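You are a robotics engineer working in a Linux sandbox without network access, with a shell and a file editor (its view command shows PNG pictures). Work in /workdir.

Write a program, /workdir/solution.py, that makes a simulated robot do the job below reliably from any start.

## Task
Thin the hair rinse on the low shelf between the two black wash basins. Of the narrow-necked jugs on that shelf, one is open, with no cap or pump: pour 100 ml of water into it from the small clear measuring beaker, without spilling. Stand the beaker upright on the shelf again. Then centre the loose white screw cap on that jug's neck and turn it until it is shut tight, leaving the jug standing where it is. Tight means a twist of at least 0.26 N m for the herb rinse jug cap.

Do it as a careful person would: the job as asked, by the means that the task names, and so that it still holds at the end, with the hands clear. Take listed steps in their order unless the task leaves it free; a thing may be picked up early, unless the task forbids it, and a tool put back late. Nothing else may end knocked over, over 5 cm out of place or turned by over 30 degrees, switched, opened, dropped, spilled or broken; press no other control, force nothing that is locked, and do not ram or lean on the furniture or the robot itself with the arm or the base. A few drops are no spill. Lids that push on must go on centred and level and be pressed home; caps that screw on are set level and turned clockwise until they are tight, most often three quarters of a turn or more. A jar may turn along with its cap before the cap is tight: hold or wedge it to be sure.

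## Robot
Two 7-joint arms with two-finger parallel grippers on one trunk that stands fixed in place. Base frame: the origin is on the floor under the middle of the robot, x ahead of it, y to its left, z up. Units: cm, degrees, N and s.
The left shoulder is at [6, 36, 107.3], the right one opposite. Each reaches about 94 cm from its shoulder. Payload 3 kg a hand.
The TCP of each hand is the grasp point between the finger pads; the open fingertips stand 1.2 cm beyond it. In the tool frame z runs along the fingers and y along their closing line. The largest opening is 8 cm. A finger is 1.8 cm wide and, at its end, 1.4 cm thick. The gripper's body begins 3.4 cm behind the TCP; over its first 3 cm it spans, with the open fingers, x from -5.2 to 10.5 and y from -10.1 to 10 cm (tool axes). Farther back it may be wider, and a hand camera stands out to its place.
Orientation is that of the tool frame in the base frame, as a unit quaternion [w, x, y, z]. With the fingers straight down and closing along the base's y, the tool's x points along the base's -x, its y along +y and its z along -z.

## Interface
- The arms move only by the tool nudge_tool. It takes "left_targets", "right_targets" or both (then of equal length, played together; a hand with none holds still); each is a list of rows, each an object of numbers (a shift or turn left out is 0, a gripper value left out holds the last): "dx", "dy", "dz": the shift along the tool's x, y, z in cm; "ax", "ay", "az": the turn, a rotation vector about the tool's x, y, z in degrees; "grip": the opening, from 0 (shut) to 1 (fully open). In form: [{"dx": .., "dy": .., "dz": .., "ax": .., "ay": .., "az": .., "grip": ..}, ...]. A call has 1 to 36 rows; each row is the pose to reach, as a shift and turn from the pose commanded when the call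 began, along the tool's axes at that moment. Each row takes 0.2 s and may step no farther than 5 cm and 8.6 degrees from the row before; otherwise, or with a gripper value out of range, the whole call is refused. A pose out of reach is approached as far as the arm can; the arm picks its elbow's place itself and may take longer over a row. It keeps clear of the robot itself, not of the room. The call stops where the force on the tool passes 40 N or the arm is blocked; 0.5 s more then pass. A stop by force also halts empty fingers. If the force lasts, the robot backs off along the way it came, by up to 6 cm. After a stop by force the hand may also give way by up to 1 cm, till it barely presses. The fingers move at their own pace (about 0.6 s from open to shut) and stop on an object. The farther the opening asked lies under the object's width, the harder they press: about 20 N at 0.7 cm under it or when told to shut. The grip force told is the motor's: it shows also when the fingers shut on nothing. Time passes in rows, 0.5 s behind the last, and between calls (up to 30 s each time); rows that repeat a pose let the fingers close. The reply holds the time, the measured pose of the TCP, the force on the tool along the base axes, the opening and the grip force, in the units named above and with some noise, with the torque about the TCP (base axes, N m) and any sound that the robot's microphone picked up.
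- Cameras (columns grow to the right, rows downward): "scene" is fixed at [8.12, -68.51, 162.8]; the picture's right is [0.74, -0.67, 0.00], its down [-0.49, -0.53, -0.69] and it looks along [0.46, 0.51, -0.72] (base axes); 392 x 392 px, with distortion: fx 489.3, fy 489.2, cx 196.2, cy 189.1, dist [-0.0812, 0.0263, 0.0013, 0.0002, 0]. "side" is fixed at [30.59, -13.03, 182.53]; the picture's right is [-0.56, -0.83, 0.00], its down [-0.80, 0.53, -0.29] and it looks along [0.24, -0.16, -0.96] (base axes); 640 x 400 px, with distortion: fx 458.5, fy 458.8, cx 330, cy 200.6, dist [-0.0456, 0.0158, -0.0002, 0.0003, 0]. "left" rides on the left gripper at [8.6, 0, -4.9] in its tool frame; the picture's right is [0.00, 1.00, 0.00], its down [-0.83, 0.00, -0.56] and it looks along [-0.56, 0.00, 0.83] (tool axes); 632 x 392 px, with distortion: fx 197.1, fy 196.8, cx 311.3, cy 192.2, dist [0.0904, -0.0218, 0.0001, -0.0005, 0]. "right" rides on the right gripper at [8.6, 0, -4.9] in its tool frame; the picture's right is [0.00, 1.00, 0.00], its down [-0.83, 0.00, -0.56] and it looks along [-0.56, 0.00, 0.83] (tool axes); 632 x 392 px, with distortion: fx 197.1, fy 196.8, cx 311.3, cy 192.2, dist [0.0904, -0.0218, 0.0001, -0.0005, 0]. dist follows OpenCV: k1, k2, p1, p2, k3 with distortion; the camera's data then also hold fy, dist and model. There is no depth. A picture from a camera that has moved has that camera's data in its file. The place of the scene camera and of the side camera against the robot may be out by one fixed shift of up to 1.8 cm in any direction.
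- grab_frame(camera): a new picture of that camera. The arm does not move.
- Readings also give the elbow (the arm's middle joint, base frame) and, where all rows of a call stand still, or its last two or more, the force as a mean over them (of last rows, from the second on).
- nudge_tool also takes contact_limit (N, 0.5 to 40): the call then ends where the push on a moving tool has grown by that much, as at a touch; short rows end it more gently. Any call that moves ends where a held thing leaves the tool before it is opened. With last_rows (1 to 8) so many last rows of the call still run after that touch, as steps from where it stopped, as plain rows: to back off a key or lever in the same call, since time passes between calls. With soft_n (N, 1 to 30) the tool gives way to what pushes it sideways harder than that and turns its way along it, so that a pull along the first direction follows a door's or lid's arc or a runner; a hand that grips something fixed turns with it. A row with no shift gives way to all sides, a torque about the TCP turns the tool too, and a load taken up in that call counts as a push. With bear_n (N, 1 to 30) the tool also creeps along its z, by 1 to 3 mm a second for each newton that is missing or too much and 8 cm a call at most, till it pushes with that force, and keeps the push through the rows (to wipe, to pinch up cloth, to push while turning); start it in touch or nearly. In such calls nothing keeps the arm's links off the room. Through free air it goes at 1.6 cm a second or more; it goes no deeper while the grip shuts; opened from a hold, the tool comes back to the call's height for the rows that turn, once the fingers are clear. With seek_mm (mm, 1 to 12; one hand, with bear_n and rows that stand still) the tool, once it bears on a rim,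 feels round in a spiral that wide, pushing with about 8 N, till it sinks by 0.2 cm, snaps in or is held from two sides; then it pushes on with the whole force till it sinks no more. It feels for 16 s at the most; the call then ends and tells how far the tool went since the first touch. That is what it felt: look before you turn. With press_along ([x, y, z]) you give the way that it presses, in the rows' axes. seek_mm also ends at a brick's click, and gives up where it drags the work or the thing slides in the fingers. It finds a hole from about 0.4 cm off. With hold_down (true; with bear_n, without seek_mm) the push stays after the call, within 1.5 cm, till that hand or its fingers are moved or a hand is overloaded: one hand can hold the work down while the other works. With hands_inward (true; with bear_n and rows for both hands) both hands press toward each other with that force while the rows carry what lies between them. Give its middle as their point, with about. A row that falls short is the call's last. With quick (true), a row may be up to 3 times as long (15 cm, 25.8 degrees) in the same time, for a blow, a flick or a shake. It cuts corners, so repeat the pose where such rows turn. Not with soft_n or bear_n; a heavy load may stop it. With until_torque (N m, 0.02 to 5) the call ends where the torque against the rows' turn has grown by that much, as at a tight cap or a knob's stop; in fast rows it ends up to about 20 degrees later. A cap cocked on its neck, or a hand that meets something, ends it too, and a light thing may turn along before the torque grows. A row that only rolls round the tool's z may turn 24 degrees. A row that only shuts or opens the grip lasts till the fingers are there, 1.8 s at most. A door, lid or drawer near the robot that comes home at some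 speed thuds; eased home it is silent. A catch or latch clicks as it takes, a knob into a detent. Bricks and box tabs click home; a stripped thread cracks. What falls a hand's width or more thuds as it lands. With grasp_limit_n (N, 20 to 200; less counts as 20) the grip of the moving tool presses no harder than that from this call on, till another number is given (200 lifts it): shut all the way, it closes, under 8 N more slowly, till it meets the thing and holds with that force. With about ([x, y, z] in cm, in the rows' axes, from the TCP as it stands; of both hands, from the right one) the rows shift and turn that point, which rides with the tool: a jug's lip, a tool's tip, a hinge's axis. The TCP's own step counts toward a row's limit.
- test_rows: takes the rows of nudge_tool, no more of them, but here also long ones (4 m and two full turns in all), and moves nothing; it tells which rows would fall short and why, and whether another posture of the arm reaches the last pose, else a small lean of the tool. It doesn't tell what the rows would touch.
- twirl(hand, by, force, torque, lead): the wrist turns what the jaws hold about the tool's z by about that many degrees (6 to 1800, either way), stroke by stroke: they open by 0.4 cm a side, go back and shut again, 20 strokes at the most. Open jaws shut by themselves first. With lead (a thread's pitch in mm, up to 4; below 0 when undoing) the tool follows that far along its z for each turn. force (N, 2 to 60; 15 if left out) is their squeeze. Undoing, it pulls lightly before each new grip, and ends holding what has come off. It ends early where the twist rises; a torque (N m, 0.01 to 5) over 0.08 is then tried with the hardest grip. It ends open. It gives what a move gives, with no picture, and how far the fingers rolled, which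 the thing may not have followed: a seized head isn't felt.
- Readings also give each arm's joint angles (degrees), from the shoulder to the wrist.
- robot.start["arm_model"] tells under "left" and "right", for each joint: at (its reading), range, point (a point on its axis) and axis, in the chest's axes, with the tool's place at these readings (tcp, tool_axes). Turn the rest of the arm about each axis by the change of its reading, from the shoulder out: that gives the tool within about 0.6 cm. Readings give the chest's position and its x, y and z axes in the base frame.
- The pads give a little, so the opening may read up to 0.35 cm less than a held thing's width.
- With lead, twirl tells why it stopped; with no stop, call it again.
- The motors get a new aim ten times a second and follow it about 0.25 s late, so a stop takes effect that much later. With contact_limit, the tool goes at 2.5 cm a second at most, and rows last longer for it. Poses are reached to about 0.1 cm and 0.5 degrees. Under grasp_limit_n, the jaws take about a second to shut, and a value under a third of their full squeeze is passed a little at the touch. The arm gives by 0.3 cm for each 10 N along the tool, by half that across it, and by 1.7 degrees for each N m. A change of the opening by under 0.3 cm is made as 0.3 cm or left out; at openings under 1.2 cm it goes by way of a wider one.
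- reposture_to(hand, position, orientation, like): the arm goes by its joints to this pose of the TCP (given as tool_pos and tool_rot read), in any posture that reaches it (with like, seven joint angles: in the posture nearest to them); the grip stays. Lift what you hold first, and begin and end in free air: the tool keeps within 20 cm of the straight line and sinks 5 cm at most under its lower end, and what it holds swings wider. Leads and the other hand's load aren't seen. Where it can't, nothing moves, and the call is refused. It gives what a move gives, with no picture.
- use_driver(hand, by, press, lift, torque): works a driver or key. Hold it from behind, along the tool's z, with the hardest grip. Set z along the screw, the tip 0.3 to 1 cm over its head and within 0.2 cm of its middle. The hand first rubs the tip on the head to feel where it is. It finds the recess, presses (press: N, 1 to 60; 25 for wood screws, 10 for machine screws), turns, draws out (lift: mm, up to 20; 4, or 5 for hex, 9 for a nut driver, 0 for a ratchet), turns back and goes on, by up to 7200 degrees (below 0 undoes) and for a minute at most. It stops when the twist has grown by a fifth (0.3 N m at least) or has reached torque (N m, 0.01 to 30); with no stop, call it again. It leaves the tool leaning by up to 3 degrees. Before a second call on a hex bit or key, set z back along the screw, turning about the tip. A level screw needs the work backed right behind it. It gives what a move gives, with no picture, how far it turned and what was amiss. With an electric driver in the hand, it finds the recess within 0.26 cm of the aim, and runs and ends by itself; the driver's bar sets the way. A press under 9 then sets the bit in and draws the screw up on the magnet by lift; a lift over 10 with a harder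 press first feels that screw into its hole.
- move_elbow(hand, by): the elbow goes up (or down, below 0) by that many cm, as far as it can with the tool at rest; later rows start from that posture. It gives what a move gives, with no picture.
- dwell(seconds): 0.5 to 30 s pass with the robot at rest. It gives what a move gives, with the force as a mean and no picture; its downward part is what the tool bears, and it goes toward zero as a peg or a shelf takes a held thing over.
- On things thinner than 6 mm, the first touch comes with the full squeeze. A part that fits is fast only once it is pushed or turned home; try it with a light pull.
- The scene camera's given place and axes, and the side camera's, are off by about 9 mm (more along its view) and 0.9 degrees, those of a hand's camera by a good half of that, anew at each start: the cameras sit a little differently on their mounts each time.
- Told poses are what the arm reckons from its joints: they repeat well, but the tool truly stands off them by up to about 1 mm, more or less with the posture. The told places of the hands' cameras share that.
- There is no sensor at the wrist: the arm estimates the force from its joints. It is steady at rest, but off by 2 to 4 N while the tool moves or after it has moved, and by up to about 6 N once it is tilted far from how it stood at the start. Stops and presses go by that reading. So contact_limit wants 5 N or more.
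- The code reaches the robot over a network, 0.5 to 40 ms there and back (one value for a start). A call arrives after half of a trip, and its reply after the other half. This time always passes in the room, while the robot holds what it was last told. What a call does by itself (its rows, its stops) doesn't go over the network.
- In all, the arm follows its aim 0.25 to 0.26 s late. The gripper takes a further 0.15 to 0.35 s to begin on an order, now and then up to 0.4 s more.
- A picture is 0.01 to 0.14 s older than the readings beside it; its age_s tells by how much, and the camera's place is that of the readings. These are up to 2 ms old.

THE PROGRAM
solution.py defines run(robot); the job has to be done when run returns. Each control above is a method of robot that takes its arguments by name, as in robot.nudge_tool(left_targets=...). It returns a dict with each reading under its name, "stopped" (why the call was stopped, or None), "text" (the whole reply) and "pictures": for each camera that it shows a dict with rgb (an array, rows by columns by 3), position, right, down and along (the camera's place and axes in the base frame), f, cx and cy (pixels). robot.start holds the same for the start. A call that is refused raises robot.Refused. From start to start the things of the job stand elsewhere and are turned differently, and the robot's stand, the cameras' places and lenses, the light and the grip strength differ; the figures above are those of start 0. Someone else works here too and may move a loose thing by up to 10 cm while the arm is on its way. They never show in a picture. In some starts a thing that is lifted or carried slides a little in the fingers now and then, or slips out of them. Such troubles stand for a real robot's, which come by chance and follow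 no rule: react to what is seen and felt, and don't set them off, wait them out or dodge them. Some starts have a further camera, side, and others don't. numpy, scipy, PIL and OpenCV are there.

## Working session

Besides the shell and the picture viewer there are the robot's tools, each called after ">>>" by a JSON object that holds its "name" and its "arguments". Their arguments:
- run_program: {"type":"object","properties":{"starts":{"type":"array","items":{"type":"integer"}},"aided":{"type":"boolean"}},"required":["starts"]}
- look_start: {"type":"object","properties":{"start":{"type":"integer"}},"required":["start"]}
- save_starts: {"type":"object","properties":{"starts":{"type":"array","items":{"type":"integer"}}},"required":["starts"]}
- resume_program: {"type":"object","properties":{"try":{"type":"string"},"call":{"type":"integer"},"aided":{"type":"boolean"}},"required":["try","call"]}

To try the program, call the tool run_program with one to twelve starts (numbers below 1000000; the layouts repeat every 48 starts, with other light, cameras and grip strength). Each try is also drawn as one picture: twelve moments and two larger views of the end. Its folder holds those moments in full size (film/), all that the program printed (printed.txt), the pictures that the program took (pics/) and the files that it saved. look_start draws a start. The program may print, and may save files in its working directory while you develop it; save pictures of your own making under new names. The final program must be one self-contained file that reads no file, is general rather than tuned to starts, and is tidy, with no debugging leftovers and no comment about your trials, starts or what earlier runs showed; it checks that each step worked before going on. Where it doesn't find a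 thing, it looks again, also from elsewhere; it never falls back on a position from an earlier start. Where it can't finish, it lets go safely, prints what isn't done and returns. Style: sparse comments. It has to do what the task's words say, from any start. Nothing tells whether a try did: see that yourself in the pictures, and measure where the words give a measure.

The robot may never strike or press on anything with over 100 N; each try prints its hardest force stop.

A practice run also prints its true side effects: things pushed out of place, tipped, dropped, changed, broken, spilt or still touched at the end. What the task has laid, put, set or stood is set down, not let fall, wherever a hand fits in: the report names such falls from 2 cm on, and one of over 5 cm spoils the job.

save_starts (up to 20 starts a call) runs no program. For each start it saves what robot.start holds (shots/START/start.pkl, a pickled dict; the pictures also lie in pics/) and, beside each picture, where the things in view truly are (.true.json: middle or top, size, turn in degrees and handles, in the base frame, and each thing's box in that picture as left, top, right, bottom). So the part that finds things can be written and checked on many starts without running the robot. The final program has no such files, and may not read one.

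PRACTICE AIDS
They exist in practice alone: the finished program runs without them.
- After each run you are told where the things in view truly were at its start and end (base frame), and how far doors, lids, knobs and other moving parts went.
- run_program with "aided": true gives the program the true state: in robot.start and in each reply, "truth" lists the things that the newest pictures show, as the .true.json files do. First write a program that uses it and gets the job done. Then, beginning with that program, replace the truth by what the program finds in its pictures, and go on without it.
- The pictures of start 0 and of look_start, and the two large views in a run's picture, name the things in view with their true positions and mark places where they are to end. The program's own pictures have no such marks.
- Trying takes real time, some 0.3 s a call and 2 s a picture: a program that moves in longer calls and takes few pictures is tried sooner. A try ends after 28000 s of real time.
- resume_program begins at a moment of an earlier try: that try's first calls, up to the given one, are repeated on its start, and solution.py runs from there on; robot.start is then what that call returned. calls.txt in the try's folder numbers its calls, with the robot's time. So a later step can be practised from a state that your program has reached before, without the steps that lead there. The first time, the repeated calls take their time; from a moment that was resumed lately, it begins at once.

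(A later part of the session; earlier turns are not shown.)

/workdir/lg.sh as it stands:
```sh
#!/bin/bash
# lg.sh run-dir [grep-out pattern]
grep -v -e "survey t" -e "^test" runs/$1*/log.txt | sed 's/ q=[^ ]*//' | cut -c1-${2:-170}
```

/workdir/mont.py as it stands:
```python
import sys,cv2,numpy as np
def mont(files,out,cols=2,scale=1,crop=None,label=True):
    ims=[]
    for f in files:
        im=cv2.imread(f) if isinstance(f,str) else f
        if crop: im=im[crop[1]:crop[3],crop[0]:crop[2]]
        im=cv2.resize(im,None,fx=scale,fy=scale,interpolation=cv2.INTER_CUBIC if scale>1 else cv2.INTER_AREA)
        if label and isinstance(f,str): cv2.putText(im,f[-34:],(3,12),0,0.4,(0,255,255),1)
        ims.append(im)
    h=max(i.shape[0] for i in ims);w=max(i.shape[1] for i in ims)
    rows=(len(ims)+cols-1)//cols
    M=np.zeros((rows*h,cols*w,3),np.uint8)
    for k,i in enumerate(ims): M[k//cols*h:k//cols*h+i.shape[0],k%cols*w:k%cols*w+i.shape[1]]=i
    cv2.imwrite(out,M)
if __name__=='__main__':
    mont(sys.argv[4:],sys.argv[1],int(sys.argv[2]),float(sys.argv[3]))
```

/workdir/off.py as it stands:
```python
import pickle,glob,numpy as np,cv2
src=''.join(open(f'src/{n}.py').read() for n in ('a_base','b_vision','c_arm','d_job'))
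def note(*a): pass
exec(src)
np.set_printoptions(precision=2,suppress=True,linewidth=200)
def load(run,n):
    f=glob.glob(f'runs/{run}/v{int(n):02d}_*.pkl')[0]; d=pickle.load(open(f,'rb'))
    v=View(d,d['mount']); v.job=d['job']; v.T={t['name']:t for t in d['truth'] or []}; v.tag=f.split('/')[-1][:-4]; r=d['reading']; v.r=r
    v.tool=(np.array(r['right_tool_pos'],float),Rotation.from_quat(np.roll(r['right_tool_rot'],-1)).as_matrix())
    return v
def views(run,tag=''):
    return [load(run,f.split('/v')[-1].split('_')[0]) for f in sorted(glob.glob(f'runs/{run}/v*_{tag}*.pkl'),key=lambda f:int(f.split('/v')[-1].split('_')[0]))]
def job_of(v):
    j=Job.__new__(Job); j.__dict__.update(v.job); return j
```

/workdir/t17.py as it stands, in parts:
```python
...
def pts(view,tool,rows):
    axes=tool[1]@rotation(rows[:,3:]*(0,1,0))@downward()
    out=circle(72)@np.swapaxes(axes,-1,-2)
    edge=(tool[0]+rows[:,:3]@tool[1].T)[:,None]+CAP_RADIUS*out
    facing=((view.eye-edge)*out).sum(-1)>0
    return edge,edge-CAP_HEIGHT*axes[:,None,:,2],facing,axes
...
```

View /workdir/v/a.png

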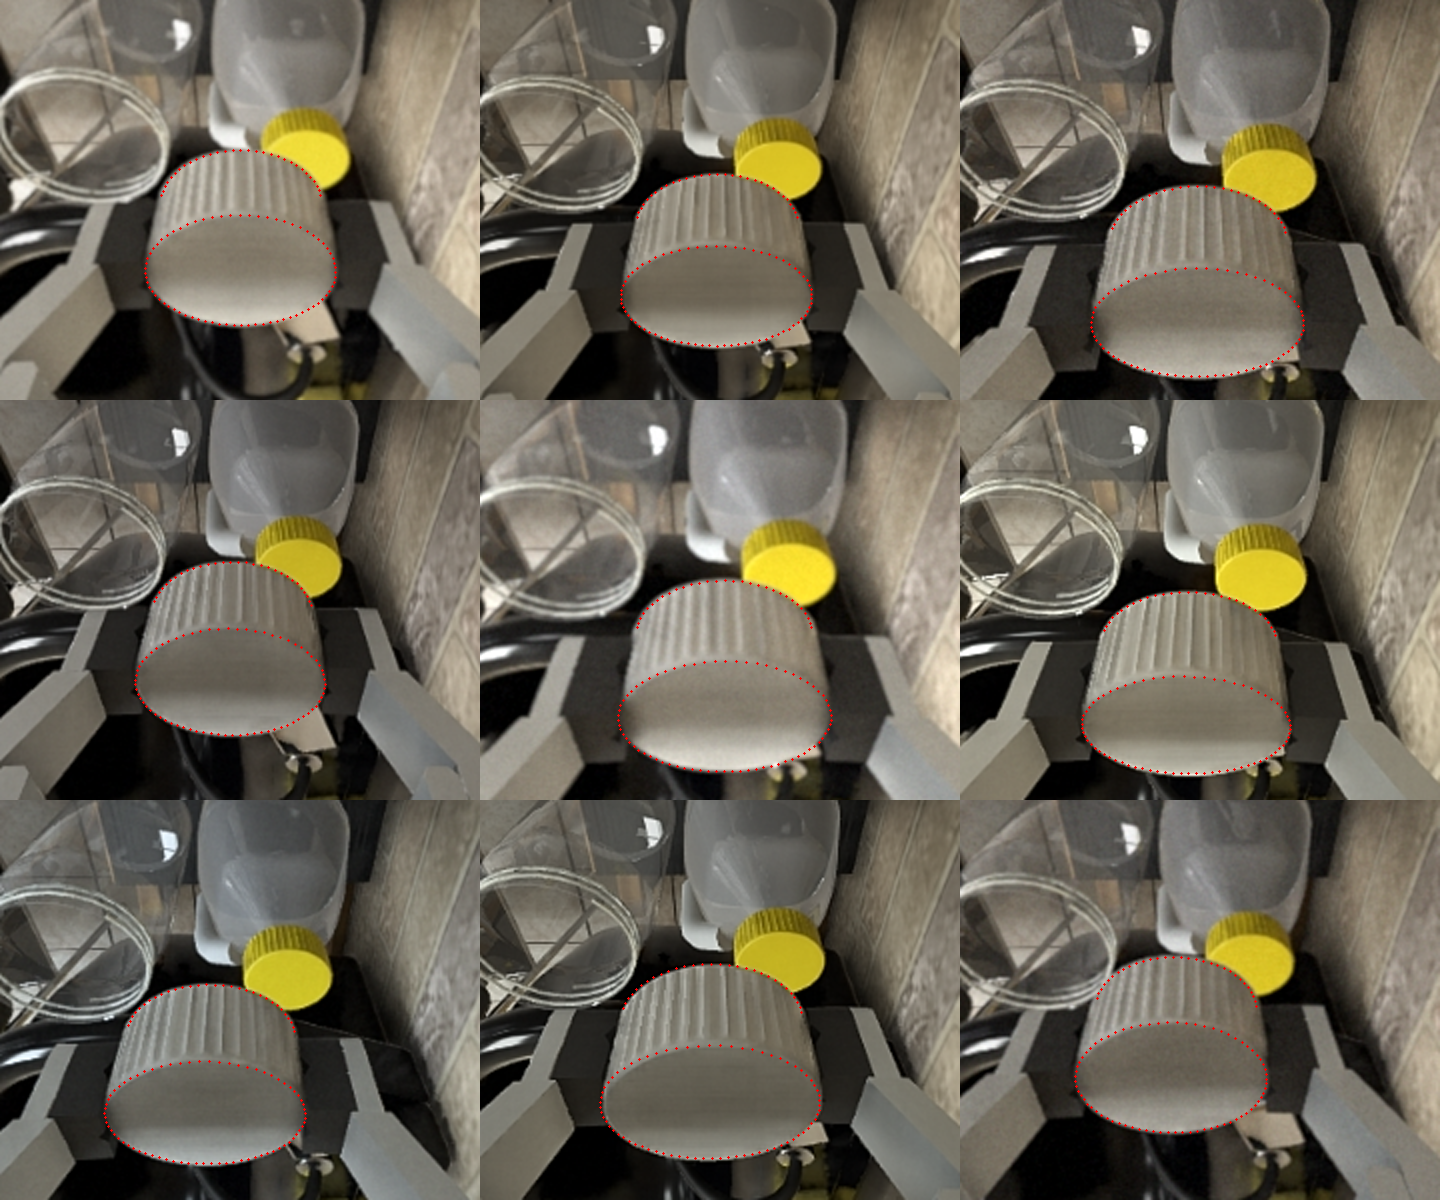

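```bash
cd /workdir && sed -i 's/CAP_RADIUS\*out/2.065*out/; s/v=V\[0\];/v=V[int(sys.argv[1])];/; 1a import sys' t17.py && python t17.py 0 | tail -1; python t17.py 2 | cut -c1-110; python t17.py 1 | cut -c1-110; ls shots | tr '\n' ' '; ls shots/0 shots/0/pics; python - <<'E'
from off import *
import json
for d in sorted(glob.glob('runs/01[6-9]*')+glob.glob('runs/020*')):
    run=d[5:]; s=run.split('start')[1]; T={}
    for f in glob.glob(f'shots/{s}/**/*.true.json',recursive=True):
        J=json.load(open(f)); J=J if isinstance(J,list) else [x for x in J.values() if isinstance(x,list)][0]
        for t in J: T[t['name']]=t
    out={}
    for v in views(run,'survey'):
        for n,t in v.T.items():
            if n in T and 'centre' in t:
                e=np.linalg.norm(np.array(t['centre'])-T[n]['centre'])
                if e>.5: out[n]=round(e,1)
    print(run,len(T),out)
E
```

```text
[-0.   -0.    0.06  0.49] [0.07 0.04 0.09 0.58]
016_start1 [0.08 0.11 0.6 ] 0 [ 0.05  0.03 -0.34  0.84] 1.11 err [-0.02 -0.08 -0.04] [-0.07  0.04 -0.24 -0.62]
019_start15 [ 0.03 -0.08  0.39] 0 [ 0.07  0.05 -0.41  0.19] 1.1 err [0.04 0.13 0.1 ] [-0.05  0.06 -0.35 -0.46]
020_start0 [-0.    0.01  0.62] 0 [ 0.01 -0.04 -0.11  0.55] 1.02 err [ 0.02 -0.05  0.17] [-0.15 -0.04 -0.01 -0.
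020_start11 [ 0.01 -0.    0.39] 0 [ 0.03  0.02 -0.48  1.03] 1.04 err [0.04 0.02 0.03] [-0.09  0.01 -0.4  -0.2 
020_start12 [-0.07 -0.04  0.64] 0 [-0.04  0.03 -0.26  1.  ] 1.02 err [0.04 0.07 0.  ] [-0.18  0.06 -0.16 -0.55
020_start13 [ 0.1  -0.06  0.58] 0 [ 0.08 -0.02 -0.41  0.61] 1.05 err [-0.01  0.04 -0.09] [-0.08 -0.01 -0.34  0
020_start2 [0.04 0.02 0.65] 0 [ 0.06  0.02 -0.29  0.44] 1.15 err [ 0.03  0.   -0.04] [-0.13  0.01 -0.19 -0.37]
020_start3 [0.18 0.02 0.18] 0 [ 0.16  0.05 -0.76  0.71] 1.03 err [-0.01  0.03 -0.04] [ 0.05  0.04 -0.69 -0.12]
020_start5 [0.07 0.06 0.55] 0 [ 0.09 -0.02 -0.4   0.33] 1.12 err [ 0.02 -0.08 -0.05] [ 0.01  0.   -0.35 -0.3 ]
020_start7 [0.05 0.   0.75] 0 [-0.05 -0.07 -0.34  0.83] 0.97 err [-0.08 -0.07 -0.19] [-0.18 -0.03 -0.24 -0.73]
020_start8 [ 0.04 -0.01  0.62] 0 [-0.03  0.05 -0.16 -2.06] 1.02 err [-0.1   0.07  0.12] [-0.11  0.03 -0.16 -0.
020_start9 [0.07 0.04 0.32] 0 [ 0.14  0.04 -0.59  1.01] 1.01 err [ 0.08  0.   -0.01] [-0.    0.06 -0.5   0.23]
[ 0.    0.01 -0.    0.46] [0.05 0.06 0.09 0.8 ]
016_start1 [0.1  0.08 0.61] 0 [ 0.08  0.   -0.32  0.55] 1.14 err [-0.02 -0.08 -0.03] [-0.06  0.01 -0.19 -2.06]
019_start15 [ 0.06 -0.04  0.39] 0 [ 0.07  0.02 -0.41  0.54] 1.11 err [0.02 0.06 0.1 ] [-0.06  0.02 -0.33 -0.16
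020_start0 [ 0.02 -0.    0.58] 0 [-0.01 -0.   -0.08  0.63] 1.07 err [-0.02  0.    0.24] [-0.16  0.    0.02 -0.
020_start11 [ 0.06 -0.04  0.35] 0 [ 0.05 -0.   -0.52  1.08] 1.11 err [0.01 0.04 0.03] [-0.11  0.   -0.41 -0.7 
020_start12 [-0.08 -0.04  0.61] 0 [-0.04  0.05 -0.25  0.91] 1.03 err [0.05 0.09 0.04] [-0.19  0.07 -0.14 -0.87
020_start13 [ 0.11 -0.03  0.52] 2 [ 0.02 -0.01 -0.41  1.98] 1.17 err [-0.06  0.02 -0.03] [-0.1  -0.01 -0.34  1
020_start2 [0.11 0.04 0.64] 0 [ 0.12  0.03 -0.26  0.86] 1.2 err [ 0.02 -0.01 -0.  ] [-0.05  0.03 -0.16 -0.47]
020_start3 [ 0.15 -0.04  0.09] 1 [ 0.13  0.02 -0.77  0.52] 1.05 err [-0.01  0.06  0.04] [ 0.06  0.02 -0.72  0.
020_start5 [0.04 0.03 0.46] 1 [ 0.15  0.04 -0.47  1.4 ] 1.16 err [ 0.13  0.01 -0.03] [ 0.03  0.03 -0.37 -0.11]
020_start7 [-0.03  0.05  0.74] 0 [-0.03  0.03 -0.35  1.2 ] 1.07 err [ 0.02 -0.01 -0.19] [-0.18  0.04 -0.23 -0.
020_start8 [-0.01 -0.01  0.54] 0 [ 0.02  0.07 -0.23  0.12] 0.94 err [0.03 0.08 0.13] [-0.08  0.04 -0.17 -1.04]
020_start9 [0.07 0.03 0.23] 3 [ 0.16  0.09 -0.67  1.38] 0.91 err [0.12 0.06 0.  ] [-0.01  0.07 -0.55 -0.5 ]
[0.03 0.03 0.03 0.93] [0.05 0.05 0.1  0.49]
0 1 10 11 12 13 14 15 16 17 18 19 2 20 21 22 23 24 25 26 27 28 29 3 30 31 32 33 34 35 36 37 38 39 4 40 41 42 43 44 45 46 47 5 6 7 8 9 shots/0:
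pics
start.pkl

shots/0/pics:
000_left.json
000_left.png
000_left.true.json
000_right.json
000_right.png
000_right.true.json
000_scene.json
000_scene.png
000_scene.true.json
000_side.json
000_side.png
000_side.true.json
016_start0 8 {}
016_start1 12 {}
016_start24 6 {}
016_start8 8 {}
017_start10 7 {}
017_start15 8 {}
017_start24 6 {}
017_start6 6 {}
018_start15 8 {}
019_start15 8 {}
020_start0 8 {}
020_start11 9 {}
020_start12 7 {}
020_start13 9 {}
020_start2 8 {}
020_start3 8 {}
020_start5 7 {}
020_start7 10 {}
020_start8 8 {}
020_start9 10 {}
```

View /workdir/v/a.png

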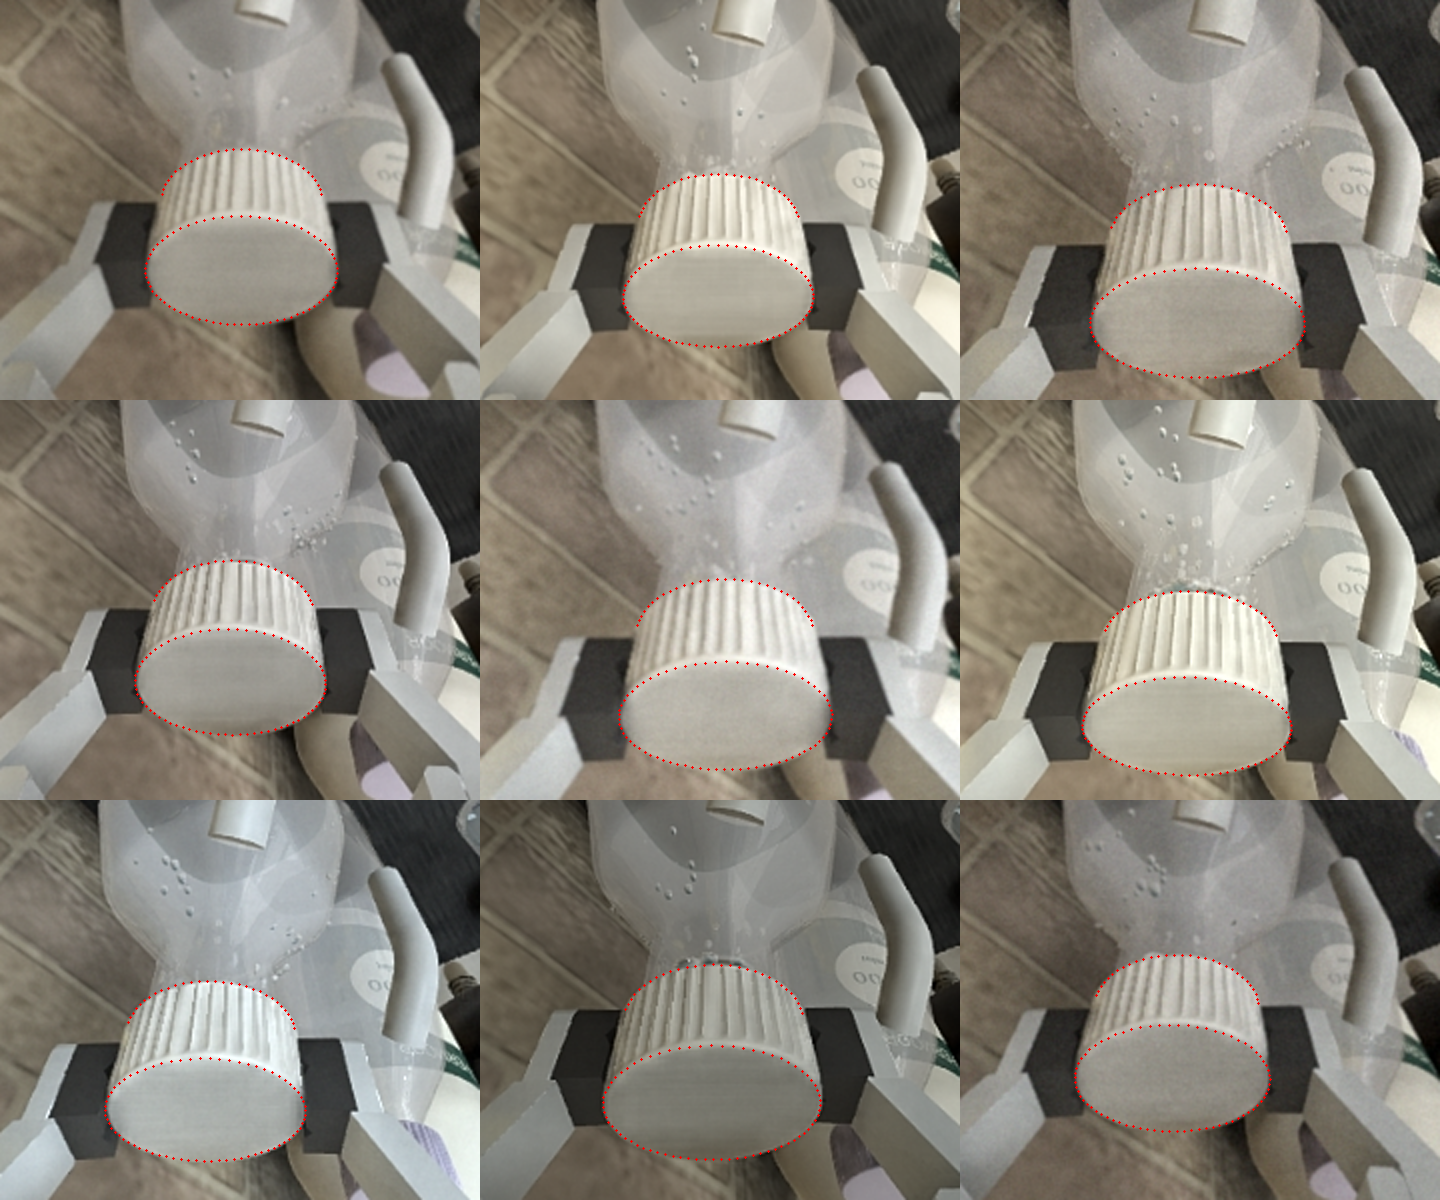

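```bash
cd /workdir && for d in runs/020* runs/019*; do echo $d $(grep "neck check" $d/log.txt | cut -c11-) $(grep "^jar" $d/log.txt); done; grep -h -e "^down by" -e "^cap plan" -e "^place" runs/020*/log.txt | cut -c1-80 | paste - - - | head -14; ./lg.sh 020_start9 150 | tail -22
```

```text
runs/020_start0 [-0.06,-0.07,0.00,-0.77] 0.55 [0.03,-0.05,0.00,-1.13] 0.40 [-0.01,-0.01,0.00,-0.81] 0.69 jar [-13.64,-15.52,-4.80]
runs/020_start11 [-0.08,-0.04,0.00,1.27] 0.64 [-0.03,-0.02,0.00,0.91] 0.55 [-0.01,-0.04,0.00,2.16] 0.72 jar [-13.64,-15.64,-4.80]
runs/020_start12 [0.01,-0.01,0.00,2.29] 0.59 [-0.01,0.05,0.00,2.49] 0.69 [-0.03,0.02,0.00,1.19] 0.61 [-0.03,0.02,0.00,0.92] 0.55 [-0.00,0.07,0.00,1.46] 0.53 [-0.05,-0.00,0.00,5.04] 0.50 [0.02,-0.01,0.00,3.34] 0.76 jar [-13.52,-15.52,-4.80]
runs/020_start13 [-0.04,-0.01,0.00,1.67] 0.72 [0.01,0.01,0.00,0.98] 0.68 [-0.01,0.01,0.00,4.58] 0.70 jar [-13.64,-15.52,-4.80]
runs/020_start2 [-0.01,-0.01,0.00,1.81] 0.75 [0.01,-0.02,0.00,1.23] 0.74 [0.01,-0.01,0.00,0.53] 0.72 jar [-13.64,-15.52,-4.80]
runs/020_start3 [0.07,-0.04,0.00,-2.13] 0.75 [-0.01,-0.02,0.00,-4.93] 0.54 [-0.05,-0.01,0.00,-3.08] 0.79 jar [-13.64,-15.76,-4.80]
runs/020_start5 [0.01,-0.05,0.00,-1.01] 0.66 [-0.04,-0.03,0.00,-1.45] 0.62 [-0.01,-0.05,0.00,2.73] 0.72 jar [-13.64,-15.64,-4.80]
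runs/020_start7 [-0.01,0.01,0.00,0.83] 0.58 [-0.03,0.02,0.00,2.86] 0.48 [-0.01,0.02,0.00,-1.05] 0.72 jar [-13.64,-15.64,-4.80]
runs/020_start8 [0.03,-0.04,0.00,0.34] 0.74 [-0.00,-0.05,0.00,3.94] 0.64 [0.04,-0.06,0.00,-3.20] 0.58 [0.03,-0.05,0.00,-1.73] 0.47 [0.06,-0.10,0.00,-1.69] 0.58 [-0.00,-0.03,0.00,-0.87] 0.48 [0.05,-0.07,0.00,0.54] 0.56 jar [-13.64,-15.64,-4.80]
runs/020_start9 [0.03,-0.02,0.00,-1.91] 0.74 [-0.06,0.00,0.00,2.00] 0.59 [0.02,-0.01,0.00,0.34] 0.68 jar [-13.64,-15.64,-4.80]
runs/019_start15 [-0.01,0.02,0.00,0.10] 0.67 [0.02,0.03,0.00,2.79] 0.66 [0.01,-0.02,0.00,-2.17] 0.74 jar [-13.64,-15.64,-4.80]
place 2.58 [-15.00,18.00,-16.85] 0	down by [0.04,-0.00,-0.24]	place 2.73 [-15.00,18.00,-16.85] 0
down by [0.17,-0.01,0.09]	cap plan 1.36 [0, 0.7]	place 2.53 [-15.00,18.00,-16.85] 0
down by [0.06,0.05,0.05]	cap plan 1.36 [0, 0.7]	place 2.62 [-15.00,18.00,-16.85] 0
down by [0.01,-0.01,-0.00]	place 2.78 [-15.00,18.00,-16.85] 0	down by [0.04,0.00,0.05]
place 2.79 [-15.00,18.00,-16.85] 0	down by [0.05,0.06,0.09]	cap plan 1.36 [0, 0.7]
place 2.69 [-15.00,18.00,-16.85] 10	down by [-0.03,0.02,0.03]	cap plan 1.35 [-30, 0]
place 2.52 [-15.00,18.00,-16.85] 0	down by [-0.06,0.03,0.07]	cap plan 1.35 [0, 0.7]
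place 2.59 [-15.00,18.00,-16.85] 0	down by [0.02,0.05,0.25]	cap plan 1.36 [0, 0.7]
place 2.59 [-15.00,18.00,-16.85] 0	down by [0.08,0.03,0.14]	cap plan 1.36 [0, 0.7]
place 2.62 [-15.00,18.00,-16.85] 0	down by [0.04,0.04,0.03]	cap plan 1.36 [0, 0.7]
place 2.50 [-15.00,18.00,-16.85] 10	place 2.33 [-15.00,18.00,-16.85] 0	place 2.31 [-14.00,18.00,-16.85] 0
down by [-0.03,0.00,-0.13]	place 2.65 [-15.00,18.00,-16.85] 10	place 2.28 [-15.00,18.00,-16.85] 0
place 2.27 [-14.00,18.00,-16.85] 10	down by [0.02,-0.01,0.20]	place 2.77 [-15.00,18.00,-16.85] 0
place 2.67 [-15.00,18.00,-16.85] 10	down by [-0.01,0.01,0.31]	cap plan 1.36 [0, 0.7]
level [51.14,-12.69,75.41] [51.20,-12.71,75.34] [0.79,0.94] 1.89 0.45 36.54 35.64 38.80
POURED 99.08 of 135.62 tilt 76.77 lag 3.22 False
  [26 take_cap t=137.2 w=8.02 g=0.0 B[51.2,-12.6,70.5]/-154/0 J[66.1,-30.8,78.9]/-94/0 C[53.0,-29.0,66.4]/-90/0
cap [52.94,-29.12,67.09] 0.95
cap plan 1.36 [0, 0.7]
  [27 take_cap t=143.2 w=8.02 g=0.1 B[51.2,-12.6,70.5]/-154/0 J[66.1,-30.8,78.9]/-94/0 C[53.0,-29.0,66.4]/-90/0
cap [53.09,-29.09,67.09] 0.85
  [28 take_cap t=148.6 w=4.18 g=31.6 B[51.2,-12.6,70.5]/-154/0 J[66.1,-30.8,78.9]/-94/0 C[53.0,-28.3,66.5]/-90/3
  [29 seat_cap t=159.3 w=4.18 g=32.0 B[51.2,-12.6,70.5]/-154/0 J[66.1,-30.8,78.9]/-94/0 C[63.2,-36.6,100.9]/-179/3
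neck check [0.02,-0.01,0.00,0.34] 0.68
held cap [0.13,0.07,-0.57,-1.02] 0.46
  [30 seat_cap t=167.3 w=4.18 g=32.0 B[51.2,-12.6,70.5]/-154/0 J[66.1,-30.8,78.9]/-94/0 C[66.1,-30.9,93.9]/-34/3
  MOVE seat_cap close_jug [0.53,0.41] ["stopped in row 16 (right hand): the force on the tool changed by as much as was asked; the commanded pose now 
seat [0.00,0.04,0.23]
  [31 seat_cap t=172.1 w=4.14 g=31.3 B[51.2,-12.6,70.5]/-154/0 J[66.0,-30.9,78.9]/-94/0 C[66.1,-30.8,92.0]/-35/0
stroke 115 5 [-0.06,-0.15,-0.05] [0.66,0.50,115.10] -0.02 -0.04 [-3.60,-1.50,4.10] None
  [32 turn_cap t=183.8 w=4.14 g=31.5 B[51.2,-12.6,70.5]/-154/0 J[66.0,-30.8,78.9]/-94/0 C[66.1,-30.8,91.9]/-150/0
stroke 115 5 [0.03,-0.07,-0.08] [0.31,-0.30,115.57] 0.05 0.07 [-1.40,2.50,3.20] None
  [33 turn_cap t=198.6 w=4.1 g=31.9 B[51.2,-12.6,70.5]/-154/0 J[66.1,-30.8,78.9]/-96/0 C[66.2,-30.7,91.8]/94/0
stroke 63 22 [0.32,-0.07,-0.09] [0.07,-0.73,62.16] -0.02 0.60 [2.40,1.30,19.40] None
  [34 turn_cap t=213.5 w=4.07 g=31.7 B[51.2,-12.6,70.5]/-154/0 J[66.5,-31.0,78.9]/-107/0 C[66.5,-30.9,91.7]/43/0
  MOVE move close_jug [0.67,0.47] []
```

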